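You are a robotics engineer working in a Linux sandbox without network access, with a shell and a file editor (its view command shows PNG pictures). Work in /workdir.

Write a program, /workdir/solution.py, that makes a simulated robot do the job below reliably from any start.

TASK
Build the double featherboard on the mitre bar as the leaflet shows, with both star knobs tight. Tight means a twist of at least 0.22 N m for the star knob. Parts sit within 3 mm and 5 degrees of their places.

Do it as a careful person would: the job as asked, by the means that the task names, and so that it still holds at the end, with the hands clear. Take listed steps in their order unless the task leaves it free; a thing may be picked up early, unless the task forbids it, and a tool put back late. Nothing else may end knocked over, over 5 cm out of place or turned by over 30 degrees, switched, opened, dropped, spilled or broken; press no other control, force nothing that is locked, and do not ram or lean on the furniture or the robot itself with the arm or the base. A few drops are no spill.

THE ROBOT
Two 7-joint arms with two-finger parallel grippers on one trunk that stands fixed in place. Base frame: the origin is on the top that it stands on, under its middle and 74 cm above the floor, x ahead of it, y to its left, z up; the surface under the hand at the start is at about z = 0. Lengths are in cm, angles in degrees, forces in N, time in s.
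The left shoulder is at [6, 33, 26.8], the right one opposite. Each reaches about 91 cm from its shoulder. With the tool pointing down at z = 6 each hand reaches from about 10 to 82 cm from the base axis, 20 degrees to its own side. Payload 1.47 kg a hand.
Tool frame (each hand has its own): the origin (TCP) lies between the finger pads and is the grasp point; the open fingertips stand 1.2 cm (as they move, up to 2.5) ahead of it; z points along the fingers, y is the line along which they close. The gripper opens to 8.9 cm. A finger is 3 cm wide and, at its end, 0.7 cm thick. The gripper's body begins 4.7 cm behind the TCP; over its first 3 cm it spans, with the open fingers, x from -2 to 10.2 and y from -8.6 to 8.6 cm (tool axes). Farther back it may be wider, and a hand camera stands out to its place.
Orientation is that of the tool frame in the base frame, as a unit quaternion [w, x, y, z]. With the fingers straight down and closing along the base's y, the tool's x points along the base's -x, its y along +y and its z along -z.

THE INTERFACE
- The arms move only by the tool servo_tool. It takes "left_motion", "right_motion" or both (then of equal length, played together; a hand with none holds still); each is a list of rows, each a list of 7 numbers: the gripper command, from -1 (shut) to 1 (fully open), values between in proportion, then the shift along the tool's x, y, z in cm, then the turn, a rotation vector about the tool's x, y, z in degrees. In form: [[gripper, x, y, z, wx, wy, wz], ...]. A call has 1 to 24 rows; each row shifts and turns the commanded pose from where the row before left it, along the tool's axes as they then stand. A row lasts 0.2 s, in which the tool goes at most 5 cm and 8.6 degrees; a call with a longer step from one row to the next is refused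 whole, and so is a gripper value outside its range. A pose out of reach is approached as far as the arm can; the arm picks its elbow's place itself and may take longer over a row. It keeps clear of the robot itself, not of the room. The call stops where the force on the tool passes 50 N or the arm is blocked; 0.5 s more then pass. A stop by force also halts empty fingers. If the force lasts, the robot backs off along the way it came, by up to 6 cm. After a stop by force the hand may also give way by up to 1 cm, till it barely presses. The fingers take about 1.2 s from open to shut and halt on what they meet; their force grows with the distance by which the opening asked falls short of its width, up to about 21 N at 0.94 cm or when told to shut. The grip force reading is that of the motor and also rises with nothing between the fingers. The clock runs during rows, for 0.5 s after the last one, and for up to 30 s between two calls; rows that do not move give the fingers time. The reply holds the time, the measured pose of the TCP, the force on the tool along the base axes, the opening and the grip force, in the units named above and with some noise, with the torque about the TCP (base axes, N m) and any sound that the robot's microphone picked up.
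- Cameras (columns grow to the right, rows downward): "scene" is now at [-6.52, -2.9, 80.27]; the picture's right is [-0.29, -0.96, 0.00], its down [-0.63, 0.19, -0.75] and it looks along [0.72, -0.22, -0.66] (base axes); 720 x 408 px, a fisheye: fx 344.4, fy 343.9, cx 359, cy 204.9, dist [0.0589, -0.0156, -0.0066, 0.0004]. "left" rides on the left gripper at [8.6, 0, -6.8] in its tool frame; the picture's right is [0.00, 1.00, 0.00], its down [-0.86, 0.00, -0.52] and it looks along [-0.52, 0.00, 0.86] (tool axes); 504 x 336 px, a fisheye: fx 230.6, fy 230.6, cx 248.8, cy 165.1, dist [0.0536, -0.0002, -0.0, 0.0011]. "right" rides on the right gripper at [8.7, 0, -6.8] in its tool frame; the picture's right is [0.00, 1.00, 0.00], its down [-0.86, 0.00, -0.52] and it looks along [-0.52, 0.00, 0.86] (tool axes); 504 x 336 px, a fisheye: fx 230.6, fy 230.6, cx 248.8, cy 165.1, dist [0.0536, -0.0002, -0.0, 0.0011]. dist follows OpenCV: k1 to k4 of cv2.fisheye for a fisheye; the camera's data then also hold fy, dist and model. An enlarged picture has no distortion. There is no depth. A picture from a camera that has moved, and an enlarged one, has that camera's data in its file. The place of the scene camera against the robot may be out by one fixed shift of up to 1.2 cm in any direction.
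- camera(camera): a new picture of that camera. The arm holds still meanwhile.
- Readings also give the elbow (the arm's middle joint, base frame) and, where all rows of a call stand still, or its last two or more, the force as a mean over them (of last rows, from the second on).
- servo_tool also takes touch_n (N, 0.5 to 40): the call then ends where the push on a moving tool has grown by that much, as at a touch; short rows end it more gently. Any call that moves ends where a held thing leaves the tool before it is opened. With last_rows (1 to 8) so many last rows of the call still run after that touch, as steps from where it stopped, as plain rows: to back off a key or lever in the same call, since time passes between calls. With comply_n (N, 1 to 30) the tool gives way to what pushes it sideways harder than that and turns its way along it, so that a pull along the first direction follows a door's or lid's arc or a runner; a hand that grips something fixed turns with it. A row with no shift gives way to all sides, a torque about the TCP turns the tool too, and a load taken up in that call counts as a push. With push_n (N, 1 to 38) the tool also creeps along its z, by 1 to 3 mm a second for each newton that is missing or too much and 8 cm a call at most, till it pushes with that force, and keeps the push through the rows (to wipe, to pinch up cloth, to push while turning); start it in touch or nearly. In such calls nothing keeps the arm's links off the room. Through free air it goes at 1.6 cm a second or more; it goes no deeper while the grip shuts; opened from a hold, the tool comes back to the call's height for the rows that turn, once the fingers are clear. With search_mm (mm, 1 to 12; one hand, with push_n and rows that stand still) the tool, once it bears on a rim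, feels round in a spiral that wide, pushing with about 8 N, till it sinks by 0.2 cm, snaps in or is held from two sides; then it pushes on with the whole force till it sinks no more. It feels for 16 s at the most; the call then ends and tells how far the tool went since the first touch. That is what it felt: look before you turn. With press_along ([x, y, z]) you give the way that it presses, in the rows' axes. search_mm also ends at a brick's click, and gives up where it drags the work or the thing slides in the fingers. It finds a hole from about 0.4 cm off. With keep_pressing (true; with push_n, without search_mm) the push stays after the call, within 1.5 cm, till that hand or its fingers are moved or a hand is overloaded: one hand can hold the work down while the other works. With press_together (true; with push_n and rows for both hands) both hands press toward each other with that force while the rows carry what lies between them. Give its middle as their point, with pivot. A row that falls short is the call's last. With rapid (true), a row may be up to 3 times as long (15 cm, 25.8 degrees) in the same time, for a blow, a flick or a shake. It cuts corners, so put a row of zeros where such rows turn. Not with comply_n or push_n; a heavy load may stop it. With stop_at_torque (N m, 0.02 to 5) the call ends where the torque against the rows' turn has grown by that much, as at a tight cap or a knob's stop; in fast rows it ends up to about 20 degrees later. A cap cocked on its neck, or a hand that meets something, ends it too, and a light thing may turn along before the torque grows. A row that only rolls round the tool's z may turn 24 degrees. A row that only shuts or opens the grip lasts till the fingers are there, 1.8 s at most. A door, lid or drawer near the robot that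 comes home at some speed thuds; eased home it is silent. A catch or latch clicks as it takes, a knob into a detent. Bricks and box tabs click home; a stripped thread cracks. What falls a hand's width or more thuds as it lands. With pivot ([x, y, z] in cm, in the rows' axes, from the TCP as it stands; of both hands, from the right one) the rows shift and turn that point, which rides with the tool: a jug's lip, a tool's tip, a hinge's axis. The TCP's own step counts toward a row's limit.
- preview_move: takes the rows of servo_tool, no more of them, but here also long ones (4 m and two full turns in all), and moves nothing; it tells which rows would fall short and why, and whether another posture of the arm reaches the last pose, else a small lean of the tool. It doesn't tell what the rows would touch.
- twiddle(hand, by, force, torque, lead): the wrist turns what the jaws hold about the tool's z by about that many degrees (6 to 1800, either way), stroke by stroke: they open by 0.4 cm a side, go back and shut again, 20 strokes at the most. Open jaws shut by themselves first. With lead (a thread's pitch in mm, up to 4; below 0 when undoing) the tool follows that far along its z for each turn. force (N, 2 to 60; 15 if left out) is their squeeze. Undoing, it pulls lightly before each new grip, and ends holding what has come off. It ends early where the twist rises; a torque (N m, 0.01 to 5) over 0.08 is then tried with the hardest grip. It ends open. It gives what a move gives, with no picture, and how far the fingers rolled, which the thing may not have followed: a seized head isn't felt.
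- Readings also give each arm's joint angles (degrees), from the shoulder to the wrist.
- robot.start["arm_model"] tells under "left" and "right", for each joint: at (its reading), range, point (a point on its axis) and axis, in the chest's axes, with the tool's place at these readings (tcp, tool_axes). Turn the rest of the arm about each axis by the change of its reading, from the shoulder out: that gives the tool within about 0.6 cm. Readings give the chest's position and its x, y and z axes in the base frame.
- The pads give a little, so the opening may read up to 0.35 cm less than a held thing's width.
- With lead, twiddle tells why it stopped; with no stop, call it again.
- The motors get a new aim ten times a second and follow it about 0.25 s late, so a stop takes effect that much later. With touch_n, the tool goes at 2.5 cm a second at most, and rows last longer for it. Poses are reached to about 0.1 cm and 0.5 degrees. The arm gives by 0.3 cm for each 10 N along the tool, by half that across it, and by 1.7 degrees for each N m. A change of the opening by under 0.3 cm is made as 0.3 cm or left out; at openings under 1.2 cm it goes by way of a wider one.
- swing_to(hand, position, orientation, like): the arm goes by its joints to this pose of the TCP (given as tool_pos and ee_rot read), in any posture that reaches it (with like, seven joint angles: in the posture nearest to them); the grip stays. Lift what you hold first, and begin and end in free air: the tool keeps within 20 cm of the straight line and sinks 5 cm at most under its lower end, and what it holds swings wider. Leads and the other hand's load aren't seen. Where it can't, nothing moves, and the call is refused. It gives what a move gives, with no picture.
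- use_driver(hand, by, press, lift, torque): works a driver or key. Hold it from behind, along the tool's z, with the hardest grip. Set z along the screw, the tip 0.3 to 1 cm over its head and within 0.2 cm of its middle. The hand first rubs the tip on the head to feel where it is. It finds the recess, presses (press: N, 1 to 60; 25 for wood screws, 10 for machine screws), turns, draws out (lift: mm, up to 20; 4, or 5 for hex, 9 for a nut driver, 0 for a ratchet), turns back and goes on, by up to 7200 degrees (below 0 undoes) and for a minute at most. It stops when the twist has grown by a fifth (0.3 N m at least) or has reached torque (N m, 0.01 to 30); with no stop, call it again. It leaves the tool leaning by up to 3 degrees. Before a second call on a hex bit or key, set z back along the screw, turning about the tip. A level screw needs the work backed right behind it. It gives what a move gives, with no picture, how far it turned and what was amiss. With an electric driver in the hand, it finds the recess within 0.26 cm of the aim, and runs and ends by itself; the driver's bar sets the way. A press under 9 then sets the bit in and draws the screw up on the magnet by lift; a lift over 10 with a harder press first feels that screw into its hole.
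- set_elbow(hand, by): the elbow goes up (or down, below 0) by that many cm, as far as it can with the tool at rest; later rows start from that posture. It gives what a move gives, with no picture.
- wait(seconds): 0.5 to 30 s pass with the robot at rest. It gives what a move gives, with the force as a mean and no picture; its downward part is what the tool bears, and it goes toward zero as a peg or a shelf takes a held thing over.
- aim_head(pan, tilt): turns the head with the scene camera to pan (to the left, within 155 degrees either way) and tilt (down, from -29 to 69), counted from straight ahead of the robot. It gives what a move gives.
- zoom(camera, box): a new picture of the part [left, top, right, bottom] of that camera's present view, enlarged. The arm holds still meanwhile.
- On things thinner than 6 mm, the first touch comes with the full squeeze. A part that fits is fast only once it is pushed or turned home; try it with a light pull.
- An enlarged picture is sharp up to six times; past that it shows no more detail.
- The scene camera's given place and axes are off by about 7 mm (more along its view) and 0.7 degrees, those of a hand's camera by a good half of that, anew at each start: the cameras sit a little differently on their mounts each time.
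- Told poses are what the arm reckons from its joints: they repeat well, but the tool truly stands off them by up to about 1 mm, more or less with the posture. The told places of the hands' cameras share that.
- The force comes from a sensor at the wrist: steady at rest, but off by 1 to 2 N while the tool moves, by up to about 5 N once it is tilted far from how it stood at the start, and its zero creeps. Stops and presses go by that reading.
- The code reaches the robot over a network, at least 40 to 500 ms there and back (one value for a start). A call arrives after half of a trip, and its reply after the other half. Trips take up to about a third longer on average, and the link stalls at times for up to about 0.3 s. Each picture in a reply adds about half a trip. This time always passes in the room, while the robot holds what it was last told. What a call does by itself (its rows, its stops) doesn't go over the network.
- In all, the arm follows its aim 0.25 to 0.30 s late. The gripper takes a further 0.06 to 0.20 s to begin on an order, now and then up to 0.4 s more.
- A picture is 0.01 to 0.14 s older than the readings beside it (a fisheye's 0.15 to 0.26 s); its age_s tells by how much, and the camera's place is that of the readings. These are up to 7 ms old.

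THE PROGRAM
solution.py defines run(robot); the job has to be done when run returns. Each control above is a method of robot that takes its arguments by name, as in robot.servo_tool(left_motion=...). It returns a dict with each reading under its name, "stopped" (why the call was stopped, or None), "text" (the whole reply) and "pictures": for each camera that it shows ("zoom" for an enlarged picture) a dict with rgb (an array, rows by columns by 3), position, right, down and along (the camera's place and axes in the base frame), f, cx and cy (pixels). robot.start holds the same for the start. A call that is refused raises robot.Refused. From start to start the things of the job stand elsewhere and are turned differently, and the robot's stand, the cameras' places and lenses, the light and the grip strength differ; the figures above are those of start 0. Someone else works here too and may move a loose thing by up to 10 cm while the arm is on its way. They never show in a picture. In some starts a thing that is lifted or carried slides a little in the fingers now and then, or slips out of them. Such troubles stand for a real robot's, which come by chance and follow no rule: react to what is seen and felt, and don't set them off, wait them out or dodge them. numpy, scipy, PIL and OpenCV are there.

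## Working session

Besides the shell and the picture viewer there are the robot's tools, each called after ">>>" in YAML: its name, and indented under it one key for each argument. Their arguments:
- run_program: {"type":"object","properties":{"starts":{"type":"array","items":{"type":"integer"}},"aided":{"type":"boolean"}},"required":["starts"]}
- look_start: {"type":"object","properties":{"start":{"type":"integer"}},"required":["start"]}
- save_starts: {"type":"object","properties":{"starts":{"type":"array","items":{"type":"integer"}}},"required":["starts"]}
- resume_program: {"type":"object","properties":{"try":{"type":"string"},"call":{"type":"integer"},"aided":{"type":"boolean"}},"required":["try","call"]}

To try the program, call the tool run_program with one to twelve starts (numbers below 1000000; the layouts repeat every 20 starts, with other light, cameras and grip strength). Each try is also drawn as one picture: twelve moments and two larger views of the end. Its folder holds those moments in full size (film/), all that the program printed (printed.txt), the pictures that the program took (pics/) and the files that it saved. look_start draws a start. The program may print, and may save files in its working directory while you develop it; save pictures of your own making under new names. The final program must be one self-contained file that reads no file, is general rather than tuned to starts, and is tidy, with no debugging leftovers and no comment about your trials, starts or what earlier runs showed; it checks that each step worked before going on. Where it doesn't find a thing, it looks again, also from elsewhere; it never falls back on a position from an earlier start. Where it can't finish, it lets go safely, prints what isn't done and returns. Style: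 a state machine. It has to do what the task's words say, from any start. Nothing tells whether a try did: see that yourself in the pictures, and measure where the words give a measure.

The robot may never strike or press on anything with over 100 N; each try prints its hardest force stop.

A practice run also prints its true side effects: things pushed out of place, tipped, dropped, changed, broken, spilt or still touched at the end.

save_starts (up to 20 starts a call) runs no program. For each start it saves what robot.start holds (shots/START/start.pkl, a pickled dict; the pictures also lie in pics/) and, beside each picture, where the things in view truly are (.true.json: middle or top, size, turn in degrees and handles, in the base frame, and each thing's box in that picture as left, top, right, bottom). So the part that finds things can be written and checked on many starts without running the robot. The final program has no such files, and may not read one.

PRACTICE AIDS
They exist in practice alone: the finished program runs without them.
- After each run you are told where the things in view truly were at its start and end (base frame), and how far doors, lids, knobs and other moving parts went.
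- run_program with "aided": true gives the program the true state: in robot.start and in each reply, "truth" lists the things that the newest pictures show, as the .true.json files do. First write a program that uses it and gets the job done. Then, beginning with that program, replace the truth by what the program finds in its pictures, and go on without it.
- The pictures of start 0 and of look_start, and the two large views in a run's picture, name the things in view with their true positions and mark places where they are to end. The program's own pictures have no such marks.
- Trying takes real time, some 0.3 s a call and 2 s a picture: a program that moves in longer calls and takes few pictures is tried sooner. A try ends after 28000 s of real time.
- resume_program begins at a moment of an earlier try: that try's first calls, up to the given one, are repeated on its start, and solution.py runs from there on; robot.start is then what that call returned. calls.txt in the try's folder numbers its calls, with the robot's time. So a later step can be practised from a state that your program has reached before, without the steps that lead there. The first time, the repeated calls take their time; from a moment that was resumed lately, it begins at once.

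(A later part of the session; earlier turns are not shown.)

```bash
cd /workdir && cat src/1_geometry.py src/2_shapes.py src/3_vision.py
```

```text
"""Builds the double featherboard on the mitre bar, in the order of the leaflet.

Parts are found by matching their outlines in the pictures and measured by fitting
their edges. A state machine fetches each part, lowers it over the studs, screws the
knobs tight and checks every step by sight and by feel. Lengths are in cm, angles in
degrees, forces in N; a pose is a 4 x 4 matrix in the base frame unless said otherwise.
"""
from contextlib import suppress
from dataclasses import dataclass, replace
from functools import cached_property
from itertools import product

import cv2
import numpy as np
from scipy.optimize import least_squares
from scipy.spatial.transform import Rotation

UP = np.array([0.0, 0.0, 1.0])


# ---------------------------------------------------------------- poses

def pose(position=(0, 0, 0), turn=(0, 0, 0)):
    """The pose at a position, turned by a rotation vector."""
    matrix = np.eye(4)
    matrix[:3, :3] = Rotation.from_rotvec(np.array(turn, float), degrees=True).as_matrix()
    matrix[:3, 3] = position
    return matrix


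def frame(axes, position):
    """The pose whose axes are the columns of a nearly orthonormal matrix."""
    matrix = pose(position)
    matrix[:3, :3] = Rotation.from_matrix(axes).as_matrix()
    return matrix


def level(x, y, z, yaw=0.0):
    return pose((x, y, z), (0, 0, yaw))


def pointing_down(position, yaw):
    """A tool pose with the fingers down; at yaw 0 they close along the base's y."""
    return level(*position, yaw) @ pose(turn=(0, 180, 0))


def leaning(angle):
    """Leans a tool about the line along which it closes; above zero its camera rises."""
    return pose(turn=(0, angle, 0))


def inverse(matrix):
    return np.linalg.inv(matrix)


def apply(matrix, points):
    return np.asarray(points, float) @ matrix[:3, :3].T + matrix[:3, 3]


def shifted(matrix, shift):
    return pose(shift) @ matrix


def at_height(matrix, z):
    return shifted(matrix, (0, 0, z - matrix[2, 3]))


def nudged(matrix, step):
    """The pose shifted by step[:3] and turned about its own origin by step[3:]."""
    result = pose(turn=step[3:]) @ matrix
    result[:3, 3] = matrix[:3, 3] + step[:3]
    return result


def turned_about(point, turn):
    return pose(point, turn) @ pose(np.negative(point))


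def turn_of(matrix):
    return Rotation.from_matrix(matrix[:3, :3]).as_rotvec(degrees=True)


def angle_between(a, b):
    return float(np.linalg.norm(turn_of(inverse(a) @ b)))


def yaw_of(matrix):
    return np.degrees(np.arctan2(-matrix[0, 1], matrix[1, 1]))


def tilt_of(matrix):
    return np.degrees(np.arccos(np.clip(matrix[2, 2], -1, 1)))


def wrapped(angle, period=360.0):
    return (angle + period / 2) % period - period / 2


def unit(vectors):
    return vectors / np.maximum(np.linalg.norm(vectors, axis=-1, keepdims=True), 1e-9)


def apart(a, b):
    """The level distance between the origins of two poses."""
    return float(np.hypot(*(a[:2, 3] - b[:2, 3])))


# ---------------------------------------------------------------- the kit
# A part's origin is the middle of its underside, between its holes; y runs along the
# bar and x toward the combs' teeth.

BOARD_TOP = 2.0
BAR_THICKNESS = 0.93
STUD_TOP = 8.23
STUD_TIP = BOARD_TOP + STUD_TOP
STUD_RADIUS = 0.4
STUDS = (-4.5, 4.5)


def segment(a, b, gap=0.2):
    """Points along a straight edge, each followed by the edge's direction."""
    a, b = np.array(a, float), np.array(b, float)
    count = max(1, round(np.linalg.norm(b - a) / gap))
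    share = (np.arange(count)[:, None] + 0.5) / count
    return np.hstack([a + share * (b - a), np.tile(unit(b - a), (count, 1))])


def polygon(corners, z, gap=0.2):
    return np.vstack([segment((*a, z), (*b, z), gap)
                      for a, b in zip(corners, corners[1:] + corners[:1])])


def rectangle(half_x, half_y):
    return [(-half_x, -half_y), (half_x, -half_y), (half_x, half_y), (-half_x, half_y)]


def circle(radius, z, y=0.0, count=32):
    angle = np.arange(count) * 2 * np.pi / count
    cos, sin, zero = np.cos(angle), np.sin(angle), np.zeros(count)
    return np.column_stack([radius * cos, y + radius * sin, zero + z, -sin, cos, zero])


def star_radius(angle):
    return 1.7 + 0.29 * np.cos(6 * angle)


def star(inset, z, count=96):
    """The rim of a knob's star; one of its lobes points along y."""
    angle = np.arange(count) * 2 * np.pi / count
    radius = star_radius(angle)
    points = np.column_stack([radius * np.sin(angle), radius * np.cos(angle), np.full(count, z)])
    along = unit(np.roll(points, -1, 0) - np.roll(points, 1, 0))
    return np.hstack([points - inset * np.cross(UP, along), along])


def cylinder_edges(y, radius, low, high, eye, foot=False):
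    """The two flanks of an upright cylinder as seen from eye, and the near half of its foot."""
    offset = eye[:2] - (0.0, y)
    toward = np.arctan2(offset[1], offset[0])
    spread = np.arccos(min(1.0, radius / max(np.linalg.norm(offset), 1e-9)))
    edges = []
    for angle in (toward - spread, toward + spread):
        base = (radius * np.cos(angle), y + radius * np.sin(angle))
        edges.append(segment((*base, low), (*base, high), 0.12))
    if foot:
        rim = circle(radius, low, y, 48)
        edges.append(rim[(rim[:, :2] - (0.0, y)) @ unit(offset) > radius * np.cos(spread)])
    return np.vstack(edges)


@dataclass(eq=False)
class Kind:
    """What one kind of part looks like and how it is held."""
    name: str
    height: float
    outline: list                # corners of the footprint
    top: np.ndarray              # edges that show from any side above
    face: np.ndarray             # points on the top face
    tint: tuple                  # weights on log red, green, blue: high on the part, low round it
    period: float                # turn after which it looks the same; 0 for a round part
    cylinders: tuple = ()        # y, radius, low, high and whether the foot shows
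    width: float = 0.0           # between the fingers
    grip_x: float = 0.0          # middle of the grip
    grip_z: float = 0.0          # fingertips over the underside
    rests: tuple = (0.0,)        # heights over the board at which it is laid out
    stand: tuple = ()            # outlines of what it is laid out on
    tilts: tuple = (0,)          # tilts in which it may come to rest after a fall
    reversible: bool = False     # fits either way up

    def edges(self, eye):
        top = self.top
        if eye[2] < self.height and not self.long:
            top = top[(top[:, :2] @ eye[:2] > 0) & (np.hypot(top[:, 0], top[:, 1]) > 1)]
        return np.vstack([top] + [cylinder_edges(*c[:4], eye, *c[4:]) for c in self.cylinders])

    @cached_property
    def radius(self):
        return float(np.linalg.norm(self.outline, axis=1).max())

    @property
    def long(self):
        return self.radius > 3

    @cached_property
    def hull(self):
        return np.vstack([polygon(self.outline, z, 0.4)[:, :3] for z in (0.0, self.height)])

    @cached_property
    def solid(self):
        """Points on the hull and all over the top."""
        steps = np.arange(-self.radius, self.radius, 0.5)
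        top = [(x, y, self.height) for x, y in product(steps, steps) if self.covers(x, y)]
        return np.vstack([self.hull, top])

    @cached_property
    def middle(self):
        return np.array([self.grip_x, 0.0, self.height / 2])

    @cached_property
    def surround(self):
        """Points a little outside of the footprint, at the height of the top face."""
        rim = polygon(self.outline, self.face[0, 2], 0.5)
        return rim[:, :3] + 0.9 * np.cross(rim[:, 3:], UP)

    @cached_property
    def forms(self):
        """The kind itself and, for a comb, its mirror image, which is how it looks upside down."""
        if self.period < 360:
            return [self]
        outline = [(x, -y) for x, y in self.outline[::-1]]
        return [self, replace(self, outline=outline, top=self.top * (1, -1, 1, 1, -1, 1))]

    def covers(self, x, y):
        return cv2.pointPolygonTest(np.float32(self.outline), (x, y), False) > 0

    def resembles(self, other):
        return abs(self.radius - other.radius) < 0.3

    def lowest(self, place):
        return float(apply(place, self.hull)[:, 2].min())


class Knob(Kind):
    """Its edges are rounded, so only its silhouette is crisp."""
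    HUB_RADIUS, HUB_HEIGHT, FILLET = 1.0, 1.4, 0.3

    def outside(self, points):
        """About how far the points lie outside of the knob; below zero inside."""
        x, y, z = np.moveaxis(points, -1, 0)
        radius, angle = np.hypot(x, y), np.arctan2(x, y)
        side = (radius - star_radius(angle)) / np.hypot(1, np.sin(6 * angle))
        side = np.maximum(side + self.FILLET, 0)
        top = np.maximum(z - self.height + self.FILLET, 0)
        return np.minimum(np.maximum(np.hypot(side, top) - self.FILLET, self.HUB_HEIGHT - z),
                          np.maximum(radius - self.HUB_RADIUS, np.maximum(-z, z - 2.0)))

    @cached_property
    def rims(self):
        fillet = [star(self.FILLET * (1 - np.cos(angle)), self.height - self.FILLET * (1 - np.sin(angle)))
                  for angle in np.radians((10, 35, 60, 85))]
        return np.vstack(fillet + [star(0, self.HUB_HEIGHT), circle(self.HUB_RADIUS, 0, count=48)])

    @cached_property
    def hull(self):
        return self.rims[::2, :3]

    def edges(self, eye):
        rim = star(0, 0, 384)
        facing = np.cross(rim[:, 3:], rim[:, :3] - eye)[:, 2] > 0
        flanks = [segment((x, y, self.HUB_HEIGHT), (x, y, self.height - self.FILLET), 0.15)
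                  for x, y in rim[facing != np.roll(facing, 1), :2]]
        edges = np.vstack([self.rims, cylinder_edges(0, self.HUB_RADIUS, 0, self.HUB_HEIGHT, eye), *flanks])
        steps = 4.0 * np.linspace(-1, 1, 60) * np.abs(np.linspace(-1, 1, 60))
        rays = edges[:, None, :3] + steps[:, None] * unit(edges[:, :3] - eye)[:, None]
        return edges[self.outside(rays).min(1) > -0.01]


def disc(radius):
    return [tuple(point) for point in circle(radius, 0.0, count=12)[:, :2]]


def strip(half_y, xs, z):
    return np.array([(x, y, z) for x in xs for y in np.linspace(-half_y, half_y, 24)
                     if abs(abs(y) - STUDS[1]) > 0.7])


def comb(name, tint):
    corners = [(-1.6, 8.0), (-1.6, -8.0)]
    for start in np.linspace(-8.0, 7.58, 21):
        corners += [(1.4, start), (4.0, start - 1.6), (4.0, start - 1.18), (1.4, start + 0.42)]
    teeth = polygon(corners, 1.6, 0.6)
    body = polygon([(1.4, 8.0), (-1.6, 8.0), (-1.6, -8.0), (1.4, -8.0)], 1.6, 0.12)
    top = [teeth[teeth[:, 0] > 1.39], body[body[:, 0] < 1.39]]
    top += [circle(0.465, 1.6, y, 48) for y in STUDS]
    outline = [(-1.6, -8.0), (1.4, -8.0), (4.0, -9.6), (4.0, 6.4), (1.4, 8.0), (-1.6, 8.0)]
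    return Kind(name, 1.6, outline, np.vstack(top), strip(7.5, (-1.0, 0.0, 0.9), 1.6), tint, 360,
                width=5.6, grip_x=1.2, grip_z=0.15)


BAR = Kind("mitre bar", STUD_TOP, rectangle(1.5, 10.5),
           np.vstack([polygon(rectangle(1.47, 10.47), BAR_THICKNESS - 0.04, 0.25)]
                     + [circle(0.3, STUD_TOP, y) for y in STUDS]),
           strip(10.0, (-1.0, 1.0), BAR_THICKNESS), (-2.5, 0.0, 2.5), 180,
           cylinders=tuple((y, STUD_RADIUS, 1.4, STUD_TOP - 0.2) for y in STUDS))
WALNUT = comb("walnut comb", (-0.3, -1.0, -0.3))
MAPLE = comb("maple comb", (0.0, 1.0, 1.5))
STRAP = Kind("clamp strap", 0.8, rectangle(1.2, 6.5),
             np.vstack([polygon(rectangle(1.19, 6.49), 0.8, 0.15)]
                       + [circle(0.465, 0.8, y, 40) for y in STUDS]),
             strip(6.0, (-0.7, 0.0, 0.7), 0.8), (-1.0, 0.0, 1.0), 180, width=2.4, grip_z=-0.3,
             rests=(0.8, 0.0), reversible=True,
             stand=tuple(polygon([(x, y + side) for x, y in rectangle(2.2, 0.4)], 0.0)
                         for side in (-2.6, 2.6)))
SPACER = Kind("spacer", 2.2, disc(1.3),
              np.vstack([circle(1.25, 2.2, count=64), circle(0.455, 2.2, count=40)]),
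              circle(0.85, 2.2)[:, :3], (0.0, -0.8, -0.6), 0, ((0.0, 1.3, 0.05, 2.1, True),),
              width=2.6, grip_z=0.3, stand=(circle(0.35, 1.5),), tilts=(0, 90), reversible=True)
WASHER = Kind("thick washer", 0.3, disc(1.2),
              np.vstack([circle(1.15, 0.3, count=64), circle(0.445, 0.3, count=40)]),
              circle(0.8, 0.3)[:, :3], (-2.6, 0.4, 3.4), 0, ((0.0, 1.2, 0.03, 0.25, True),),
              width=2.4, grip_z=-0.4, rests=(1.2, 0.0), stand=(circle(0.7, 0.0),), tilts=(0, 25),
              reversible=True)
KNOB = Knob("star knob", 2.78, disc(2.0), star(0.03, 2.62),
            np.vstack([circle(r, 2.78, count=16)[:, :3] for r in (0.5, 1.1)]), (2.0, -2.0, 0.0), 60,
            width=3.53, grip_z=0.7, tilts=(0, 61.5, 90, 180))


def stud_tips(covered, studs):
    """What shows of the studs over a stack of that height."""
    low = min(covered + 0.15, STUD_TOP - 0.5)
    return replace(BAR, top=np.vstack([circle(0.3, STUD_TOP, y, 48) for y in studs]),
                   cylinders=tuple((y, STUD_RADIUS - 0.01, low, STUD_TOP - 0.2) for y in studs))


@dataclass
class Step:
    """One part of the leaflet: seat is its underside over the bar's, y its place along the bar."""
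    kind: Kind
    seat: float
    y: float

    @property
    def place(self):
        return pose((0, self.y, self.seat))


def leaflet_steps():
    steps, seat = [], BAR_THICKNESS
    for kind, places in ((WALNUT, (0.0,)), (SPACER, STUDS), (MAPLE, (0.0,)), (STRAP, (0.0,)),
                         (WASHER, STUDS), (KNOB, STUDS)):
        steps += [Step(kind, seat, y) for y in places]
        seat += kind.height
    return steps


# What a part may come to lie on: the table, the kit board and the long parts of the stack.
FLOORS = (0.0, BOARD_TOP, *(BOARD_TOP + s.seat + s.kind.height for s in leaflet_steps() if s.kind.long))


# ---------------------------------------------------------------- seeing

def sample(image, uv):
    """The image at the pixel positions uv, of shape (rows, columns, 2); zero outside."""
    return cv2.remap(image, uv.astype(np.float32), None, cv2.INTER_LINEAR)


def edge_field(image, blur, floor):
    """Per pixel, the edge's doubled angle as a vector whose length nears 1 on a clear edge."""
    smooth = cv2.GaussianBlur(image, (0, 0), blur)
    gx = cv2.Sobel(smooth, cv2.CV_32F, 1, 0, scale=0.125)
    gy = cv2.Sobel(smooth, cv2.CV_32F, 0, 1, scale=0.125)
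    energy = (gx * gx + gy * gy).sum(2)
    noise = max(floor ** 2, 4.0 * float(np.percentile(energy[::3, ::3], 35)))
    return np.dstack([(gx * gx - gy * gy).sum(2), (2 * gx * gy).sum(2)]) / (energy + noise)[..., None]


def doubled(directions):
    """The doubled angle of the normals of plane directions, as in edge_field."""
    x, y = np.moveaxis(unit(directions), -1, 0)
    return np.stack([y * y - x * x, -2 * x * y], -1)


class View:
    """A picture and the camera that took it; mount corrects the camera's told pose."""

    def __init__(self, picture, mount=np.eye(4)):
        self.picture = picture
< truncated lines 388-463 >
... np.ceil(span) + 1.25, 0.5)
    line = uv[:, None] + offsets[:, None] * normal[:, None]
    profile = sum(sample(view.smooth, line + side * along[:, None]) for side in (-1.5, 0.0, 1.5))
    slope = np.linalg.norm(profile[:, 2:] - profile[:, :-2], axis=2) / 3
    before, middle, after = slope[:, :-2], slope[:, 1:-1], slope[:, 2:]
    offsets = offsets[2:-2]
    merit = np.sqrt(middle) * np.exp(-1.5 * (offsets / span) ** 2)
    merit *= (middle >= before) & (middle > after)
    best = np.arange(len(uv)), merit.argmax(1)
    bend = np.minimum(before[best] - 2 * middle[best] + after[best], -1e-9)
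    found = offsets[best[1]] + 0.25 * np.clip((before[best] - after[best]) / bend, -1, 1)
    uv = uv + found[:, None] * normal
    weight = np.clip((sample(view.field(place, 0), uv[None])[0] * doubled(along)).sum(1), 0, 1) ** 2
    keep = view.inside(uv, span + 2) & (merit[best] > 0) & (weight > 0.05)
    return points[keep], uv[keep], (normal / scale[:, None])[keep], weight[keep]


def fit(views, kind, start, spread, reaches=(0.3, 0.15, 0.08, 0.05), mount_spread=(0,) * 6):
    """Fits a part's pose to the edges in the views.

    spread tells how far the pose may differ from start in each of its six ways (see
    nudged), mount_spread the same for the camera on its mount. Returns both corrections
    applied: the pose, and the mount's change.
    """
    spreads = np.array([*spread, *mount_spread], float)
    free = spreads > 0

    def poses(values):
        step = np.zeros(12)
        step[free] = values * spreads[free]
        return nudged(start, step[:6]), pose(step[6:9], step[9:])

    def misses(values, pairs):
        place, change = poses(values)
        return np.concatenate([
            ((view.pixels(apply(inverse(camera @ change) @ place, points)) - uv) * normal).sum(1)
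            for view, camera, (points, uv, normal, _) in zip(views, cameras, pairs)])

    cameras = [view.pose for view in views]
    values = np.zeros(free.sum())
    for reach in reaches:
        for _ in range(2):
            pairs = [nearest_edges(view, kind, poses(values)[0], reach) for view in views]
            weight = np.concatenate([pair[3] * 60 / max(len(pair[3]), 60) for pair in pairs])
            for _ in range(3):
                miss = misses(values, pairs)
                slopes = np.column_stack([(misses(values + 1e-3 * way, pairs) - miss) / 1e-3
                                          for way in np.eye(len(values))])
                trust = weight / (1 + (3 * miss / reach) ** 2) ** 2 / (0.4 * reach) ** 2
                values = values - np.linalg.solve(
                    (slopes.T * trust) @ slopes + np.eye(len(values)),
                    (slopes.T * trust) @ miss + values)
            for view, camera in zip(views, cameras):
                view.pose = camera @ poses(values)[1]
    return poses(values)


def spot(view, kind, z, box, least=0.4):
    """Likely poses of a part that lies level at height z within box (x0, y0, x1, y1)."""
    cell = 0.14 if kind.long else 0.1
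    half = int((kind.radius + 1.2) / cell)
    xs = np.arange(box[0] - half * cell, box[2] + (half + 1) * cell, cell)
    ys = np.arange(box[1] - half * cell, box[3] + (half + 1) * cell, cell)
    top = kind.face[0, 2]
    plane = np.stack([*np.meshgrid(xs, ys), np.full((len(ys), len(xs)), z + top)], -1)
    uv = view.project(plane)
    seen = cv2.erode(view.inside(uv).astype(np.uint8), np.ones((7, 7), np.uint8)) > 0
    if seen.sum() < 100:
        return []
    shrink = float(np.median(view.scale(plane[seen]))) * cell
    flat = sample(cv2.GaussianBlur(view.image, (0, 0), max(0.3, 0.4 * shrink)), uv)
    flat[~seen] = flat[seen].mean(0)
    edges = edge_field(flat, 1.0, 0.02) * seen[..., None]
    tint = flat @ np.array(kind.tint, np.float32)
    rim = kind.top[np.abs(kind.top[:, 2] - top) < 0.2]

    def stamp(points, values, turn):
        patch = np.zeros((2 * half + 1, 2 * half + 1, np.shape(values)[-1]), np.float32)
        column, row = (np.round(apply(turn, points)[:, :2] / cell).astype(int) + half).T
        np.add.at(patch, (row, column), np.asarray(values) / len(points))
        return patch

    best = np.full((len(ys) - 2 * half, len(xs) - 2 * half), -9.0, np.float32)
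    best_yaw = np.zeros_like(best)
    for yaw in np.arange(0, max(kind.period, 1), min(10.0, 20.0 / kind.radius)):
        turn = level(0, 0, 0, yaw)
        lines = stamp(rim[:, :3], doubled(apply(turn, rim[:, 3:])[:, :2]), turn)
        contrast = stamp(kind.face, [1.0], turn) - stamp(kind.surround, [1.0], turn)
        score = cv2.matchTemplate(edges, lines, cv2.TM_CCORR)
        score += 0.5 * np.clip(cv2.matchTemplate(tint, contrast, cv2.TM_CCORR), -0.6, 0.6)
        better = score > best
        best[better], best_yaw[better] = score[better], yaw
    places = []
    while len(places) < 4 and best.max() > least:
        row, column = np.unravel_index(best.argmax(), best.shape)
        places.append(level(xs[column + half], ys[row + half], z, best_yaw[row, column]))
        cv2.circle(best, (int(column), int(row)), int(1.2 / cell), -9.0, -1)
    return places


def box_round(place, margin):
    x, y = place[:2, 3]
    return x - margin, y - margin, x + margin, y + margin


def box_corners(box):
    return np.array([(x, y, BOARD_TOP + 1.0) for x in box[::2] for y in box[1::2]])


@dataclass(eq=False)
class Sighting:
    kind: Kind
    place: np.ndarray
    match: float
    tint: float = 0.0

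    @property
    def middle(self):
        return apply(self.place, self.kind.middle)

    @property
    def flat(self):
        return tilt_of(self.place) < 1

    @property
    def merit(self):
        return self.match + 0.5 * min(self.tint, 1.0) + 0.1 * (self.flat and not self.kind.long)

    def agrees_with(self, other):
        return (self.kind is other.kind and np.linalg.norm(self.middle - other.middle) < 0.6
                and abs(tilt_of(self.place) - tilt_of(other.place)) < 10)


def seem_apart(view, one, other):
    """How far apart two parts show in a view, in cm."""
    middles = np.array([one.middle, other.middle])
    return float(np.linalg.norm(np.diff(view.project(middles), axis=0)) / view.scale(middles).mean())


def sightings(view, kind, box, heights, slack=0.1):
    """The parts of a kind that lie in box at one of the heights, the best first.

    slack is how far their height may seem to be off in this view.
    """
    found = []
    for z in heights:
        for place in spot(view, kind, z, box):
            tint = tint_match(view, kind, place)
            if tint > 0.15:
                spread = (0.5, 0.5, slack, 0, 0, 3.0 if kind.period else 0)
                place = fit([view], kind, place, spread, (0.3, 0.15, 0.08))[0]
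                found.append(Sighting(kind, place, outline_match(view, kind, place), tint))
    return sorted((one for one in found if one.match > 0.55), key=lambda one: -one.merit)


def best_fit(view, kind, place, spread, slack):
    """The best fit of a part that may stand off place by about slack, to any side."""
    places = [fit([view], kind, shifted(place, (x, y, 0)), spread, (0.15, 0.08, 0.05, 0.04))[0]
              for x, y in product(np.arange(-slack, slack + 0.1, 0.2), repeat=2)]
    return max((Sighting(kind, place, outline_match(view, kind, place)) for place in places),
               key=lambda one: one.match)


def aligned(view, kind, place, reach):
    """The part shifted level, by up to about reach, to where its edges match best."""
    middle = apply(place, kind.middle)
    ray, scale = middle - view.pose[:3, 3], float(view.scale(middle))
    steps = np.linspace(-reach, reach, 25)
    shifts = np.stack(np.meshgrid(steps, steps), -1).reshape(-1, 2)
    _, uv, along = view.edges(kind, place)
    some = slice(None, None, max(1, len(uv) // 100))
    field = sample(view.field(place, max(reach / 17, 0.03)), uv[some] + scale * shifts[:, None])
    scores = (field * doubled(along[some])).sum(2).mean(1)
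    across = view.pose[:3, :2] @ shifts[scores.argmax()]
    return Sighting(kind, shifted(place, across - ray * across[2] / ray[2]), scores.max())


def strays(view, kind, box, height, floor_under):
    """Like sightings, but for parts that have fallen to about that height and may lie tilted."""
    found = []
    eye = view.pose[:3, 3]
    for lead in spot(view, kind, height, box, least=0.3):
        tint = tint_match(view, kind, lead)
        if tint < 0.4 and height == BOARD_TOP:
            continue
        ray = apply(lead, kind.middle + kind.height / 2 * UP) - eye
        guesses = []
        for turn in resting_turns(kind, lead) if tint > 0.4 else [level(0, 0, 0, yaw_of(lead))]:
            z = height - 0.3 if height == STUD_TIP else min(floor_under(eye + ray), height) - kind.lowest(turn)
            middle = eye + ray * (z + apply(turn, kind.middle)[2] - eye[2]) / ray[2]
            guesses.append(aligned(view, kind, shifted(turn, middle - apply(turn, kind.middle)), 1.2))
        for guess in sorted(guesses, key=lambda guess: -guess.match)[:6]:
            place = resting_place([view], kind, guess.place)
            found.append(Sighting(kind, place, outline_match(view, kind, place), tint))
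    return [one for one in found if one.match > (0.55 if one.flat and one.tint > 0.4 else 0.7)]


def resting_turns(kind, lead):
    """The ways in which a fallen part may be turned; a long one about as lead shows it."""
    if kind.long:
        return [level(0, 0, 0, yaw_of(lead)) @ pose(turn=(pitch, roll, 0))
                for pitch in (-24, -16, -8, 0, 8, 16, 24) for roll in range(-45, 46, 15)]
    return [level(0, 0, 0, yaw) @ pose(turn=(0, tilt, 0)) for tilt in kind.tilts
            for yaw in np.arange(0, 360 if tilt % 180 else max(kind.period, 1), 15)]


def distinct(view, found):
    """The best of each group of sightings that show the same thing."""
    best = []
    for one in sorted(found, key=lambda one: -one.merit):
        if all(seem_apart(view, one, other) > min(one.kind.radius, other.kind.radius, 4.0)
               for other in best):
            best.append(one)
    return best


def likeliest(found, place):
    """Of the sightings that are about as good as the best, the one nearest to place."""
    best = max(one.merit for one in found)
    return min((one for one in found if one.merit > best - 0.15), key=lambda one: apart(one.place, place))


def zoom_box(lens, camera, points):
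    """The part of a camera's wide view that holds the points; lens is any such view."""
    uv = lens.pixels(apply(inverse(camera), points))
    size = np.array(lens.picture["rgb"].shape[1::-1])
    low = np.clip(uv.min(0), 0, size - 30)
    high = np.clip(uv.max(0), low + 30, size)
    return [int(value) for value in (*low, *high)]


def mount_from(views, bars):
    """The camera mount's correction and the bar's pose that agree best with single-view fits."""
    def poses(values):
        return pose(values[:3], values[3:6]), level(*values[6:8], BOARD_TOP, values[8])

    def misses(values):
        mount, bar = poses(values)
        return np.concatenate([0.05 * values[:6]] + [
            (apply(inverse(view.told @ mount) @ bar, BAR.hull[::8])
             - apply(inverse(view.pose) @ seen, BAR.hull[::8])).ravel()
            for view, seen in zip(views, bars)])

    start = [0] * 6 + [*bars[0][:2, 3], yaw_of(bars[0])]
    return poses(least_squares(misses, start, loss="soft_l1", f_scale=0.05).x)


def resting_heights(kind):
    return {BOARD_TOP + kind.rests[0], *FLOORS}


def resting_place(views, kind, guess):
    """A loose part's pose; if it is nearly level and at a usual height, the last view settles it."""
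    spin = 2.0 if kind.period else 0
    sway = 1.0 if tilt_of(guess) < 1 else 4.0
    free = fit(views, kind, guess, (0.3, 0.3, 0.3, sway, sway, max(spin, sway - 1)))[0]
    rest = min(resting_heights(kind), key=lambda z: abs(z - free[2, 3]))
    if tilt_of(free) > (1.5 if kind.long else 10) or abs(free[2, 3] - rest) > 0.35:
        return free
    flat = level(*free[:2, 3], rest, yaw_of(free))
    return fit(views[-1:], kind, flat, (0.2, 0.2, 0, 0, 0, spin), (0.2, 0.1, 0.05))[0]


def close_place(far, near, part):
    """Where a part lies that was sighted in the far view, which tells its height and tilt poorly."""
    kind, eye = part.kind, far.pose[:3, 3]
    turn = level(0, 0, 0, yaw_of(part.place))
    guesses = [part]
    for z in resting_heights(kind):
        middle = eye + (part.middle - eye) * (z + kind.middle[2] - eye[2]) / (part.middle[2] - eye[2])
        guess = Sighting(kind, shifted(turn, middle - apply(turn, kind.middle)), 0.0)
        if abs(middle[2] - part.middle[2]) < 2.0 and not guess.agrees_with(part):
            guesses.append(guess)
    places = [resting_place([far, near], kind, guess.place) for guess in guesses]
    return max((Sighting(kind, place, outline_match(near, kind, place)) for place in places),
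               key=lambda one: one.merit)


def fitted_place(view, kind, place, slack):
    """How a part shows that should be at this place on the stack; a knob may be turned and higher."""
    if kind is KNOB:
        guesses = [aligned(view, kind, place @ level(0, 0, z, yaw), max(slack, 0.25))
                   for z in (0, 0.25, 0.5, 0.75) for yaw in range(0, 60, 5)]
        place = max(guesses, key=lambda guess: guess.match).place
        slack = 0.0
    return best_fit(view, kind, place, (0.08, 0.08, 0.05, 0, 0, 2 if kind.period else 0), slack)


def held_place(view, kind, grip, way, slack):
    """Where a part sits in the fingers, though it may have swung from grip or slid along way.

    All poses are in the tool's frame here. One view does not tell depth well, so the part
    may have shifted along the tool's x by about slack only.
    """
    edges = kind.edges(apply(inverse(grip), view.pose[:3, 3]))
    edges = edges[::max(1, len(edges) // 150)]
    field = view.field(grip, 0.03)
    slides = np.outer(sorted(np.arange(-2.0, 2.01, 0.04), key=abs), way)
    to_camera = inverse(view.pose)
    guesses = []
    for swing in (0, -2, 2, -4, 4, -7, 7, -10, 10, -14, 14, -20, 20, -28, 28):
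        swung = turned_about(apply(grip, kind.middle), (0, swing, 0)) @ grip
        local = apply(to_camera, apply(swung, edges[:, :3])[None] + slides[:, None])
        uv = view.pixels(local)
        along = view.pixels(local + 0.01 * edges[:, 3:] @ (to_camera @ swung)[:3, :3].T) - uv
        score = (sample(field, uv) * doubled(along)).sum(2).mean(1)
        guesses.append((score.max(), shifted(swung, slides[score.argmax()])))
    starts = [grip] + [start for _, start in sorted(guesses, key=lambda guess: -guess[0])[:3]]
    spread = (slack, 0.1, 0.1, 1.0, 1.0, 1.0 if kind.period else 0)
    places = [fit([view], kind, start, spread, (0.12, 0.07, 0.04))[0] for start in starts]
    matches = [outline_match(view, kind, place) for place in places]
    best = 0 if matches[0] > max(matches) - 0.06 else int(np.argmax(matches))
    return Sighting(kind, places[best], matches[best])
```

```bash
cd /workdir && cat src/4_arm.py src/5_bench.py
```

```text
# ---------------------------------------------------------------- the arms

TRAVEL_Z = 20.0
CLEAR_Z = 15.0      # with the TCP this high, the fingers are over everything on the board
FULL_OPENING = 8.88
WRIST_LENGTH = 30.0
ELBOW_LIMIT = 26.0
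JOINT_MARGINS = np.array([8, 8, 8, 5, 8, 8, 8])


class Setback(Exception):
    """A step did not work out; the state machine looks again and retries."""


def fingertips(opening):
    """How far the fingertips stand ahead of the TCP."""
    return float(np.interp(opening, (0, 2.4, 3.6, 4.4, 5.6, 7.1, 8.9),
                           (2.38, 2.47, 2.40, 2.33, 2.12, 1.80, 1.18)))


def finger_corners(tool, opening):
    return apply(tool, [(x, y * (opening / 2 + 0.7), fingertips(opening))
                        for x in (-1.5, 1.5) for y in (-1, 1)])


def hand_clearance(tool, opening, obstacles):
    """The least distance between the gripper and the points in obstacles."""
    tip, half = fingertips(opening), opening / 2
    boxes = (((-1.5, half, tip - 1.6), (1.5, half + 0.8, tip)),
             ((-1.5, half, tip - 4.0), (1.5, half + 1.8, tip - 1.6)),
             ((-1.5, half, -4.7), (1.5, half + 4.2, tip - 4.0)),
             ((-2.5, 0.0, -12.0), (2.5, 8.6, -4.7)),
             ((-5.5, 0.0, -30.0), (5.5, 6.0, -10.0)),
             ((6.5, 0.0, -12.0), (10.4, 2.0, -4.7)))
    points = apply(inverse(tool), obstacles)
    points[:, 1] = np.abs(points[:, 1])
    gaps = [np.maximum(low - points, points - high) for low, high in boxes]
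    return min(float((np.linalg.norm(np.maximum(gap, 0), axis=1) + np.minimum(gap.max(1), 0)).min())
               for gap in gaps)


class Arm:
    """One arm with its gripper and camera. aim follows the pose that it was last sent to."""

    def __init__(self, robot, side):
        self.robot, self.side = robot, side
        self.outward = 1.0 if side == "left" else -1.0
        self.reading = robot.start
        self.model = robot.start["arm_model"][side]
        self.chest = frame(np.array(robot.start["chest axes"]).T, robot.start["chest position"])
        self.lens = View(robot.start["pictures"][side])
        self.camera = inverse(self.tool) @ self.lens.told
        self.mount = np.eye(4)
        self.aim = self.tool
        self.command = 1.0
        self.still = False
        self.bumps = 0
        self.bar = None

    def value(self, name):
        return np.array(self.reading[f"{self.side}_{name}"], float)

    @property
    def tool(self):
        w, x, y, z = self.value("ee_rot")
        return frame(Rotation.from_quat([x, y, z, w]).as_matrix(), self.value("tool_pos"))

    @property
    def opening(self):
        return float(self.value("gripper_width"))

    def holds(self, kind):
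        return self.command < -0.9 and -0.4 < self.opening - kind.width < (0.6 if kind is KNOB else 0.2)

    def loaded(self):
        """Whether anything at all is between the shut fingers."""
        if self.command > -0.9:
            return False
        self.rest(3)    # ends at once if the part has just left the fingers
        self.rest(5)
        return self.opening > 0.2

    def call(self, control, **arguments):
        self.still = False
        self.reading = getattr(self.robot, control)(**arguments)
        self.bumps += "blocked" in (self.reading["stopped"] or "")
        return self.reading["stopped"]

    def servo(self, rows, **options):
        rows = [[self.command, *map(float, row)] for row in rows]
        return self.call("servo_tool", **{f"{self.side}_motion": rows}, **options)

    def rest(self, rows=2):
        self.servo(np.zeros((rows, 6)))
        self.still = True

    def jaws(self, opening):
        command = float(np.clip(2 * opening / FULL_OPENING - 1, -1, 1))
        if command != self.command or abs(self.opening - opening) > 0.4:
            self.command = command
            self.rest(1)

    def twiddle(self, **arguments):
        stopped = self.call("twiddle", hand=self.side, **arguments)
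        self.aim = self.tool
        self.command = -1.0 if self.value("finger_force") > 5 else 2 * self.opening / FULL_OPENING - 1
        return stopped

    def move(self, target, speed=15.0, **options):
        """Goes to target in a straight line; returns why it stopped short, if it did."""
        start = self.aim
        shift, turn = target[:3, 3] - start[:3, 3], turn_of(inverse(start) @ target)
        count = int(np.ceil(max(np.linalg.norm(shift) / (0.2 * speed), np.linalg.norm(turn) / 8, 1)))
        rows = [np.r_[shift @ (start @ pose(turn=turn * i / count))[:3, :3], turn] / count
                for i in range(count)]
        for first in range(0, count, 24):
            stopped = self.servo(rows[first:first + 24], **options)
            if stopped:
                share = (self.tool[:3, 3] - start[:3, 3]) @ shift / max(shift @ shift, 1e-6)
                self.aim = shifted(start, share * shift) @ pose(turn=np.clip(share, 0, 1) * turn)
                self.follow_tool(0.0)
                return stopped
        self.aim = target
        self.follow_tool(0.0 if options else 0.25)
        return None

    def follow_tool(self, gain):
        """Keeps aim true: it follows the readings slowly, and at once if they are far off."""
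        step = np.r_[self.tool[:3, 3] - self.aim[:3, 3], turn_of(self.tool @ inverse(self.aim))]
        lost = np.linalg.norm(step[:3]) > 0.6 or np.linalg.norm(step[3:]) > 2.0
        self.aim = nudged(self.aim, step * (1.0 if lost else gain))

    def go(self, target, speed=15.0):
        """A move through free air."""
        stopped = self.move(target, speed)
        if stopped or np.linalg.norm(self.tool[:3, 3] - target[:3, 3]) > 0.6:
            raise Setback(f"the {self.side} arm fell short: {stopped or 'out of reach'}")

    def way_to(self, target):
        """Poses that lead to target, about the vertical the way round that the wrist allows."""
        change = wrapped(yaw_of(target) - yaw_of(self.aim))
        if abs(self.value("joint angles")[6] + self.outward * change) > 165:
            change -= 360 * np.sign(change)
        turns = np.linspace(0, change, 2 + int(abs(change) / 170))[1:-1]
        return [nudged(self.aim, (0, 0, 0, 0, 0, turn)) for turn in turns] + [target]

    def rise(self, z, speed=12.0):
        if self.aim[2, 3] < z - 0.1:
            self.move(at_height(self.aim, z), speed)

    def chain(self, angles):
        """The tool's pose and the elbow's position at these joint angles."""
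        model, links = self.model, [self.chest]
        for point, axis, change in zip(model["point"], model["axis"], angles - np.array(model["at"])):
            links.append(links[-1] @ turned_about(point, np.multiply(axis, change)))
        return (links[7] @ frame(np.array(model["tool_axes"]).T, model["tcp"]),
                apply(links[3], model["point"][3]))

    def posture(self, target):
        """Joint angles for target with the elbow up and inboard, or None if out of reach."""
        def misses(angles):
            tool, elbow = self.chain(angles)
            return np.r_[tool[:3, 3] - target[:3, 3], turn_of(inverse(tool) @ target),
                         0.1 * max(0.0, self.outward * elbow[1] - ELBOW_LIMIT),
                         0.002 * angles[2] + 0.1 * max(0.0, angles[2] - 45)]

        reach = target[:3, 3] - apply(self.chest, self.model["point"][0])
        bearing = -self.outward * np.degrees(np.arctan2(reach[1], reach[0]))
        roll = wrapped(bearing + self.outward * yaw_of(target) + 180)
        limits = np.array(self.model["range"]) + JOINT_MARGINS[:, None] * (1, -1)
        start = np.clip([bearing, 0, 10, 130, 0, 55, roll], limits[:, 0] + 1, limits[:, 1] - 1)
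        result = least_squares(misses, start, bounds=limits.T, ftol=1e-4, max_nfev=40)
        return result.x if np.abs(result.fun[:6]).max() < 0.2 and result.x[3] > 45 else None

    def facing(self, point, opening):
        """The pose in which the hand points level toward the other, its fingertips at point."""
        return pointing_down(point, 90 * self.outward) @ leaning(90) @ pose((0, 0, -fingertips(opening)))

    def reaches(self, target):
        return all(self.posture(at) is not None for at in (target, at_height(target, TRAVEL_Z)))

    def swing(self, target):
        """Goes to target with the elbow kept inboard; in a straight line if the swing is refused."""
        angles = self.posture(target)
        if angles is None:
            raise Setback(f"the {self.side} arm does not reach there")
        x, y, z, w = Rotation.from_matrix(target[:3, :3]).as_quat()
        try:
            stopped = self.call("swing_to", hand=self.side, position=target[:3, 3].tolist(),
                                orientation=[w, x, y, z], like=angles.tolist())
        except self.robot.Refused:
            for waypoint in self.way_to(target):
                self.go(waypoint)
            return
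        self.aim = self.tool if stopped else target
        self.follow_tool(0.25)
        if stopped:
            raise Setback(f"the {self.side} arm's swing was stopped: {stopped}")

    def travel(self, target):
        """Takes the hand up, over and down to target."""
        way = np.linalg.norm(target[:3, 3] - self.aim[:3, 3])
        turn = angle_between(self.aim, target)
        if way < 6 and turn < 20 and min(target[2, 3], self.aim[2, 3]) > CLEAR_Z:
            if way > 0.3 or turn > 1:
                self.go(target)
            return
        self.rise(TRAVEL_Z)
        self.swing(at_height(target, max(TRAVEL_Z, target[2, 3])))
        if target[2, 3] < TRAVEL_Z:
            self.go(target)

    def look(self, points, margin=0.5):
        """An enlarged picture of the points and what lies within margin of them."""
        if not self.still:
            self.rest()
        around = np.vstack([np.eye(3), -np.eye(3)]) * margin
        points = (np.asarray(points)[:, None] + around).reshape(-1, 3)
        camera = self.tool @ self.camera    # placed by the same readings that the arm moves by
        picture = self.robot.zoom(camera=self.side, box=zoom_box(self.lens, camera @ self.mount, points))
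        return View({**picture["pictures"]["zoom"], "position": camera[:3, 3]}, self.mount)


class Head:
    """The scene camera."""

    def __init__(self, robot):
        self.robot = robot
        self.mount = np.eye(4)
        self.lens = None

    def turn(self, pan, tilt):
        self.robot.aim_head(pan=pan, tilt=tilt)
        self.lens = View(self.robot.camera(camera="scene")["pictures"]["scene"])

    def look(self, box):
        frame_box = zoom_box(self.lens, self.lens.told @ self.mount, box_corners(box))
        return View(self.robot.zoom(camera="scene", box=frame_box)["pictures"]["zoom"], self.mount)


# ---------------------------------------------------------------- the bench

BOARD = (-10.0, -39.0, 22.0, 39.0)      # the kit board, from the bar in its cradle
LOW_CARRY = BOARD_TOP + 4.3
MAX_TILT = 35.0                         # a part that leans more has to be stood up first
MAX_LEAN = 62.0                         # leaning more, the wrist would meet the board
PARKING = 27.0                          # an idle hand waits this far to its side of the bar's middle
MAX_OVERHANG = 0.45                     # fingertips farther below a part would meet the stack too soon


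@dataclass
class Grasp:
    tool: np.ndarray
    opening: float

    @property
    def near(self):
        return self.tool @ pose((0, 0, -3.5))

    @property
    def over(self):
        return at_height(self.near, TRAVEL_Z)

    def clearance_on_way(self, obstacles):
        down = np.linspace(self.over[:3, 3], self.near[:3, 3], 12)
        way = np.vstack([down, np.linspace(self.near[:3, 3], self.tool[:3, 3], 4)]) - self.tool[:3, 3]
        return hand_clearance(self.tool, self.opening, (obstacles - way[:, None]).reshape(-1, 3))

    def resembles(self, other):
        return apart(self.tool, other.tool) < 1.5 and angle_between(self.tool, other.tool) < 25


def holds_on(part, best_yaw):
    """Ways to take a part: the fingertips' pose, a point that they must pass, and a cost."""
    kind, place = part.kind, part.place
    tilt = tilt_of(place)
    if tilt <= MAX_TILT or kind.long:
        first = 90 if kind.period else best_yaw - yaw_of(place)
        yaws = first + np.arange(0, 360, min(kind.period, 180) or 15)
        offsets = (0, 0.9, -0.9, 2.5, -2.5) if kind.long else (0, 0.9, -0.9)
        for yaw, lean, offset in product(yaws, (0, 10, -10, 20, -20), offsets):
            tips = pointing_down((kind.grip_x, 0, kind.grip_z), yaw) @ leaning(lean) @ pose((offset, 0, 0))
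            yield place @ tips, apply(place, (kind.grip_x, 0, kind.height)), abs(lean) / 60 + abs(offset) / 6
        return
    if tilt > 180 - MAX_TILT:
        yaws = yaw_of(place) + 90 + np.arange(0, 360, kind.period or 30)
    else:
        heading = np.degrees(np.arctan2(-place[1, 2], -place[0, 2]))
        yaws = (heading, heading + 180) if kind.reversible else (heading,)
    for yaw, ease in product(yaws, (0, 10, 20, 30)):
        lean = ease - np.clip(tilt - MAX_LEAN, 0, 20)
        yield pointing_down(part.middle, yaw) @ leaning(lean) @ pose((0.6, 0, 0.7)), part.middle, ease / 30


class Bench:
    """What is known to lie where, and where that leaves room for a hand."""

    def __init__(self):
        self.bar = None
        self.todo = leaflet_steps()
        self.fitted = []
        self.loose = []
        self.stands = []
        self.last_seen = {}
        self.false_leads = []
        self.failed_grasps = []

    def work_yaw(self, arm):
        """The fingers close across the bar, with the camera on the inner side."""
        return yaw_of(self.bar) + 90 * arm.outward

    def halves(self):
        x, y = self.bar[:2, 3]
        return [(x + BOARD[0] - 5, y + low, x + BOARD[2] + 2, y + low + 48) for low in (-45, -3)]

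    def stack(self):
        return [Sighting(step.kind, self.bar @ step.place, 1.0) for step in self.fitted]

    def floors_in(self, box, kind):
        """The heights to which a part may have fallen, each with its share of box."""
        yield BOARD_TOP, box
        floors = [apply(one.place, one.kind.hull) for one in self.stack() if one.kind.long]
        if kind.long:    # it may hang on the studs' tips
            floors.append(apply(self.bar, [(x, y, STUD_TOP) for x, y in rectangle(2.5, 2.5)]))
        for points in floors:
            low, high = np.maximum(box[:2], points.min(0)[:2]), np.minimum(box[2:], points.max(0)[:2])
            if all(low < high):
                yield points[:, 2].max(), (*low, *high)

    def loose_in(self, view, kinds, box, fallen=False):
        """The parts of these kinds that show in box and are neither look-alikes nor fitted."""
        alike = {step.kind for step in self.todo if any(step.kind.resembles(kind) for kind in kinds)}
        found = [one for kind in alike
                 for one in sightings(view, kind, box, BOARD_TOP + np.array(kind.rests))]
        if fallen:
            kinds = [form for kind in kinds for form in kind.forms]
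            found += [one for kind in kinds for height, share in self.floors_in(box, kind)
                      for one in strays(view, kind, share, height, self.floor_under)]
        found = [one for one in found if not any(map(one.agrees_with, self.false_leads))]
        return [one for one in distinct(view, found) if one.kind in kinds and not any(
            one.kind.resembles(other.kind) and seem_apart(view, one, other) < 1.0 for other in self.stack())]

    def add(self, found):
        """Notes the sightings; of two that show the same part, the better one stays."""
        candidates, self.loose = sorted(self.loose + found, key=lambda one: -one.merit), []
        for one in candidates:
            if all(other.kind.name != one.kind.name or apart(one.place, other.place) > 2 for other in self.loose):
                self.loose.append(one)

    def note_fall(self, part):
        """Expects a part that left the fingers to lie right below, and puts it first in line."""
        part.place = level(*part.place[:2, 3], self.floor_under(part.middle), yaw_of(part.place))
        part.match = part.tint = 1.0
        self.last_seen[self.todo[0].kind], self.false_leads = part.place, []

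    def add_stand(self, part):
        if part.flat and abs(part.place[2, 3] - BOARD_TOP - part.kind.rests[0]) < 0.1:
            self.stands += [apply(part.place, outline[:, :3]) for outline in part.kind.stand]

    def floor_under(self, point):
        """The height of what lies highest there: the stack, the kit board or the table."""
        x, y, _ = apply(inverse(self.bar), point)
        tops = [BOARD_TOP + step.seat + step.kind.height for step in self.fitted
                if step.kind.long and step.kind.covers(x, y)]
        return max(tops, default=BOARD_TOP if BOARD[0] < x < BOARD[2] and BOARD[1] < y < BOARD[3] else 0.0)

    def obstacles(self, part):
        """Points on the cradle, the studs, the stands and all parts but this one."""
        points = [polygon(rectangle(2.9, 12.0), 0.8, 0.4)]
        points += [segment((0, y, 0), (0, y, STUD_TOP), 0.4) for y in STUDS]
        if part.kind.lowest(part.place) < BOARD_TOP - 0.8:
            points.append(polygon([BOARD[:2], BOARD[2:0:-1], BOARD[2:], BOARD[::3]], 0.0, 0.5))
        return np.vstack([apply(self.bar, np.vstack(points)[:, :3]), *self.stands] + [
            apply(one.place, one.kind.solid) for one in self.stack() + self.loose if one is not part])

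    def within_reach(self, arm, tool):
        """Whether the arm gets there clear of the leaflet, the other hand and whatever stands beside."""
        x, y, _ = apply(inverse(self.bar) @ tool, [(0, 0, 0), (0, 0, -WRIST_LENGTH), arm.camera[:3, 3]]).T
        return (x.max() < BOARD[2] and np.abs(y).max() < BOARD[3] + 12
                and (-arm.outward * y).max() < PARKING - 10 and arm.reaches(tool))

    def view_of(self, arm, part):
        """A pose from which the hand's camera sees the part, as near as may be to that of the grasp."""
        with suppress(Setback):
            return self.grasp_for(arm, part).over
        return pointing_down((*part.middle[:2], TRAVEL_Z + 3), self.work_yaw(arm))

    def grasp_for(self, arm, part):
        """The grasp within reach that has a good hold and leaves the most room round the hand."""
        kind, best_yaw = part.kind, self.work_yaw(arm)
        floor = min(self.floor_under(part.middle), kind.lowest(part.place) + 0.3) + 0.05
        deepest = max(floor, kind.lowest(part.place) - MAX_OVERHANG)
        obstacles = self.obstacles(part)
        obstacles = obstacles[obstacles[:, 2] > floor]
        closest = obstacles[np.argsort(np.linalg.norm(obstacles - part.middle, axis=1))[:900]]
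        options = []
        for (tips, point, cost), extra in product(holds_on(part, best_yaw), (1.6, 0.9)):
            tool, opening = tips @ pose((0, 0, -fingertips(kind.width))), kind.width + extra
            lowest = min(finger_corners(tool, gap)[:, 2].min() for gap in (kind.width, opening))
            back = UP - tool[2, 1] * tool[:3, 1]    # upward, with the part still midway between the fingers
            grasp = Grasp(shifted(tool, max(deepest - lowest, 0) * back / back[2]), opening)
            overlap = fingertips(kind.width) - apply(inverse(grasp.tool), point)[2]
            room = hand_clearance(grasp.tool, opening, closest)
            if overlap > 0.12 and room > 0:
                cost += abs(wrapped(yaw_of(tool) - best_yaw)) / 400 - min(room, 0.6)
                cost += 0.5 * sum(map(grasp.resembles, self.failed_grasps))
                if kind is WASHER:    # pinched where it overhangs, it flips away
                    cost += 0.5 * any(self.floor_under(part.middle + side * tool[:3, 1]) < floor - 0.4
                                      for side in (-1.3, 1.3))
                options.append((cost - min(overlap, 0.5) - extra / 7, grasp))
        for _, grasp in sorted(options, key=lambda option: option[0]):
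            if grasp.clearance_on_way(obstacles) > 0 and self.within_reach(arm, grasp.tool):
                return grasp
        raise Setback(f"the {arm.side} hand cannot get at the {kind.name}")

    def route(self, part, goal):
        """How far a part can be carried low on its way to goal, and the height that clears the rest."""
        obstacles = self.obstacles(part)
        way = np.linspace((0, 0), goal[:2, 3] - part.place[:2, 3], 20)
        gaps = np.linalg.norm(part.place[:2, 3] + way[:, None] - obstacles[:, :2], axis=2)
        heights = ((gaps < part.kind.radius + 5) * obstacles[:, 2]).max(1) + 1.4
        low = max(np.argmax(heights > LOW_CARRY) - 1, 0)
        return np.r_[way[low], 0], max(heights.max(), STUD_TIP + 1.5)

    def rest_for(self, arm, part, grip):
        """The tool pose that puts a held part on a free spot, as upright as the hand can lean."""
        kind, obstacles = part.kind, self.obstacles(part)
        lean = np.degrees(np.arctan2(grip[0, 2], -grip[2, 2]))
        lean = np.clip(wrapped(lean - 50, 180 if kind.reversible else 360) + 50, -20, MAX_LEAN)
        spots = apply(self.bar, [(x, y, 0) for x in np.arange(BOARD[0] + 4, BOARD[2] - 3, 2.0)
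                                 for y in np.arange(BOARD[1] + 4, BOARD[3] - 3, 2.0)])
        for point in sorted(spots, key=lambda point: np.linalg.norm(point - part.middle)):
            for turn in (0,) if kind.long else (0, 30, -30, 60, -60):
                tool = pointing_down((0, 0, 0), self.work_yaw(arm) + turn) @ leaning(lean)
                anchor = np.r_[apply(tool @ grip, kind.middle)[:2], kind.lowest(tool @ grip)]
                tool = shifted(tool, point - anchor)
                hull = apply(tool @ grip, kind.hull[::3])
                if (all(self.floor_under(corner) == BOARD_TOP for corner in hull)
                        and np.linalg.norm(hull[:, None, :2] - obstacles[:, :2], axis=2).min() > 2.0
                        and hand_clearance(tool, kind.width + 1.6, obstacles) > 0.8
                        and self.within_reach(arm, tool)):
                    return tool
        raise Setback(f"there is no free spot for the {kind.name}")
```

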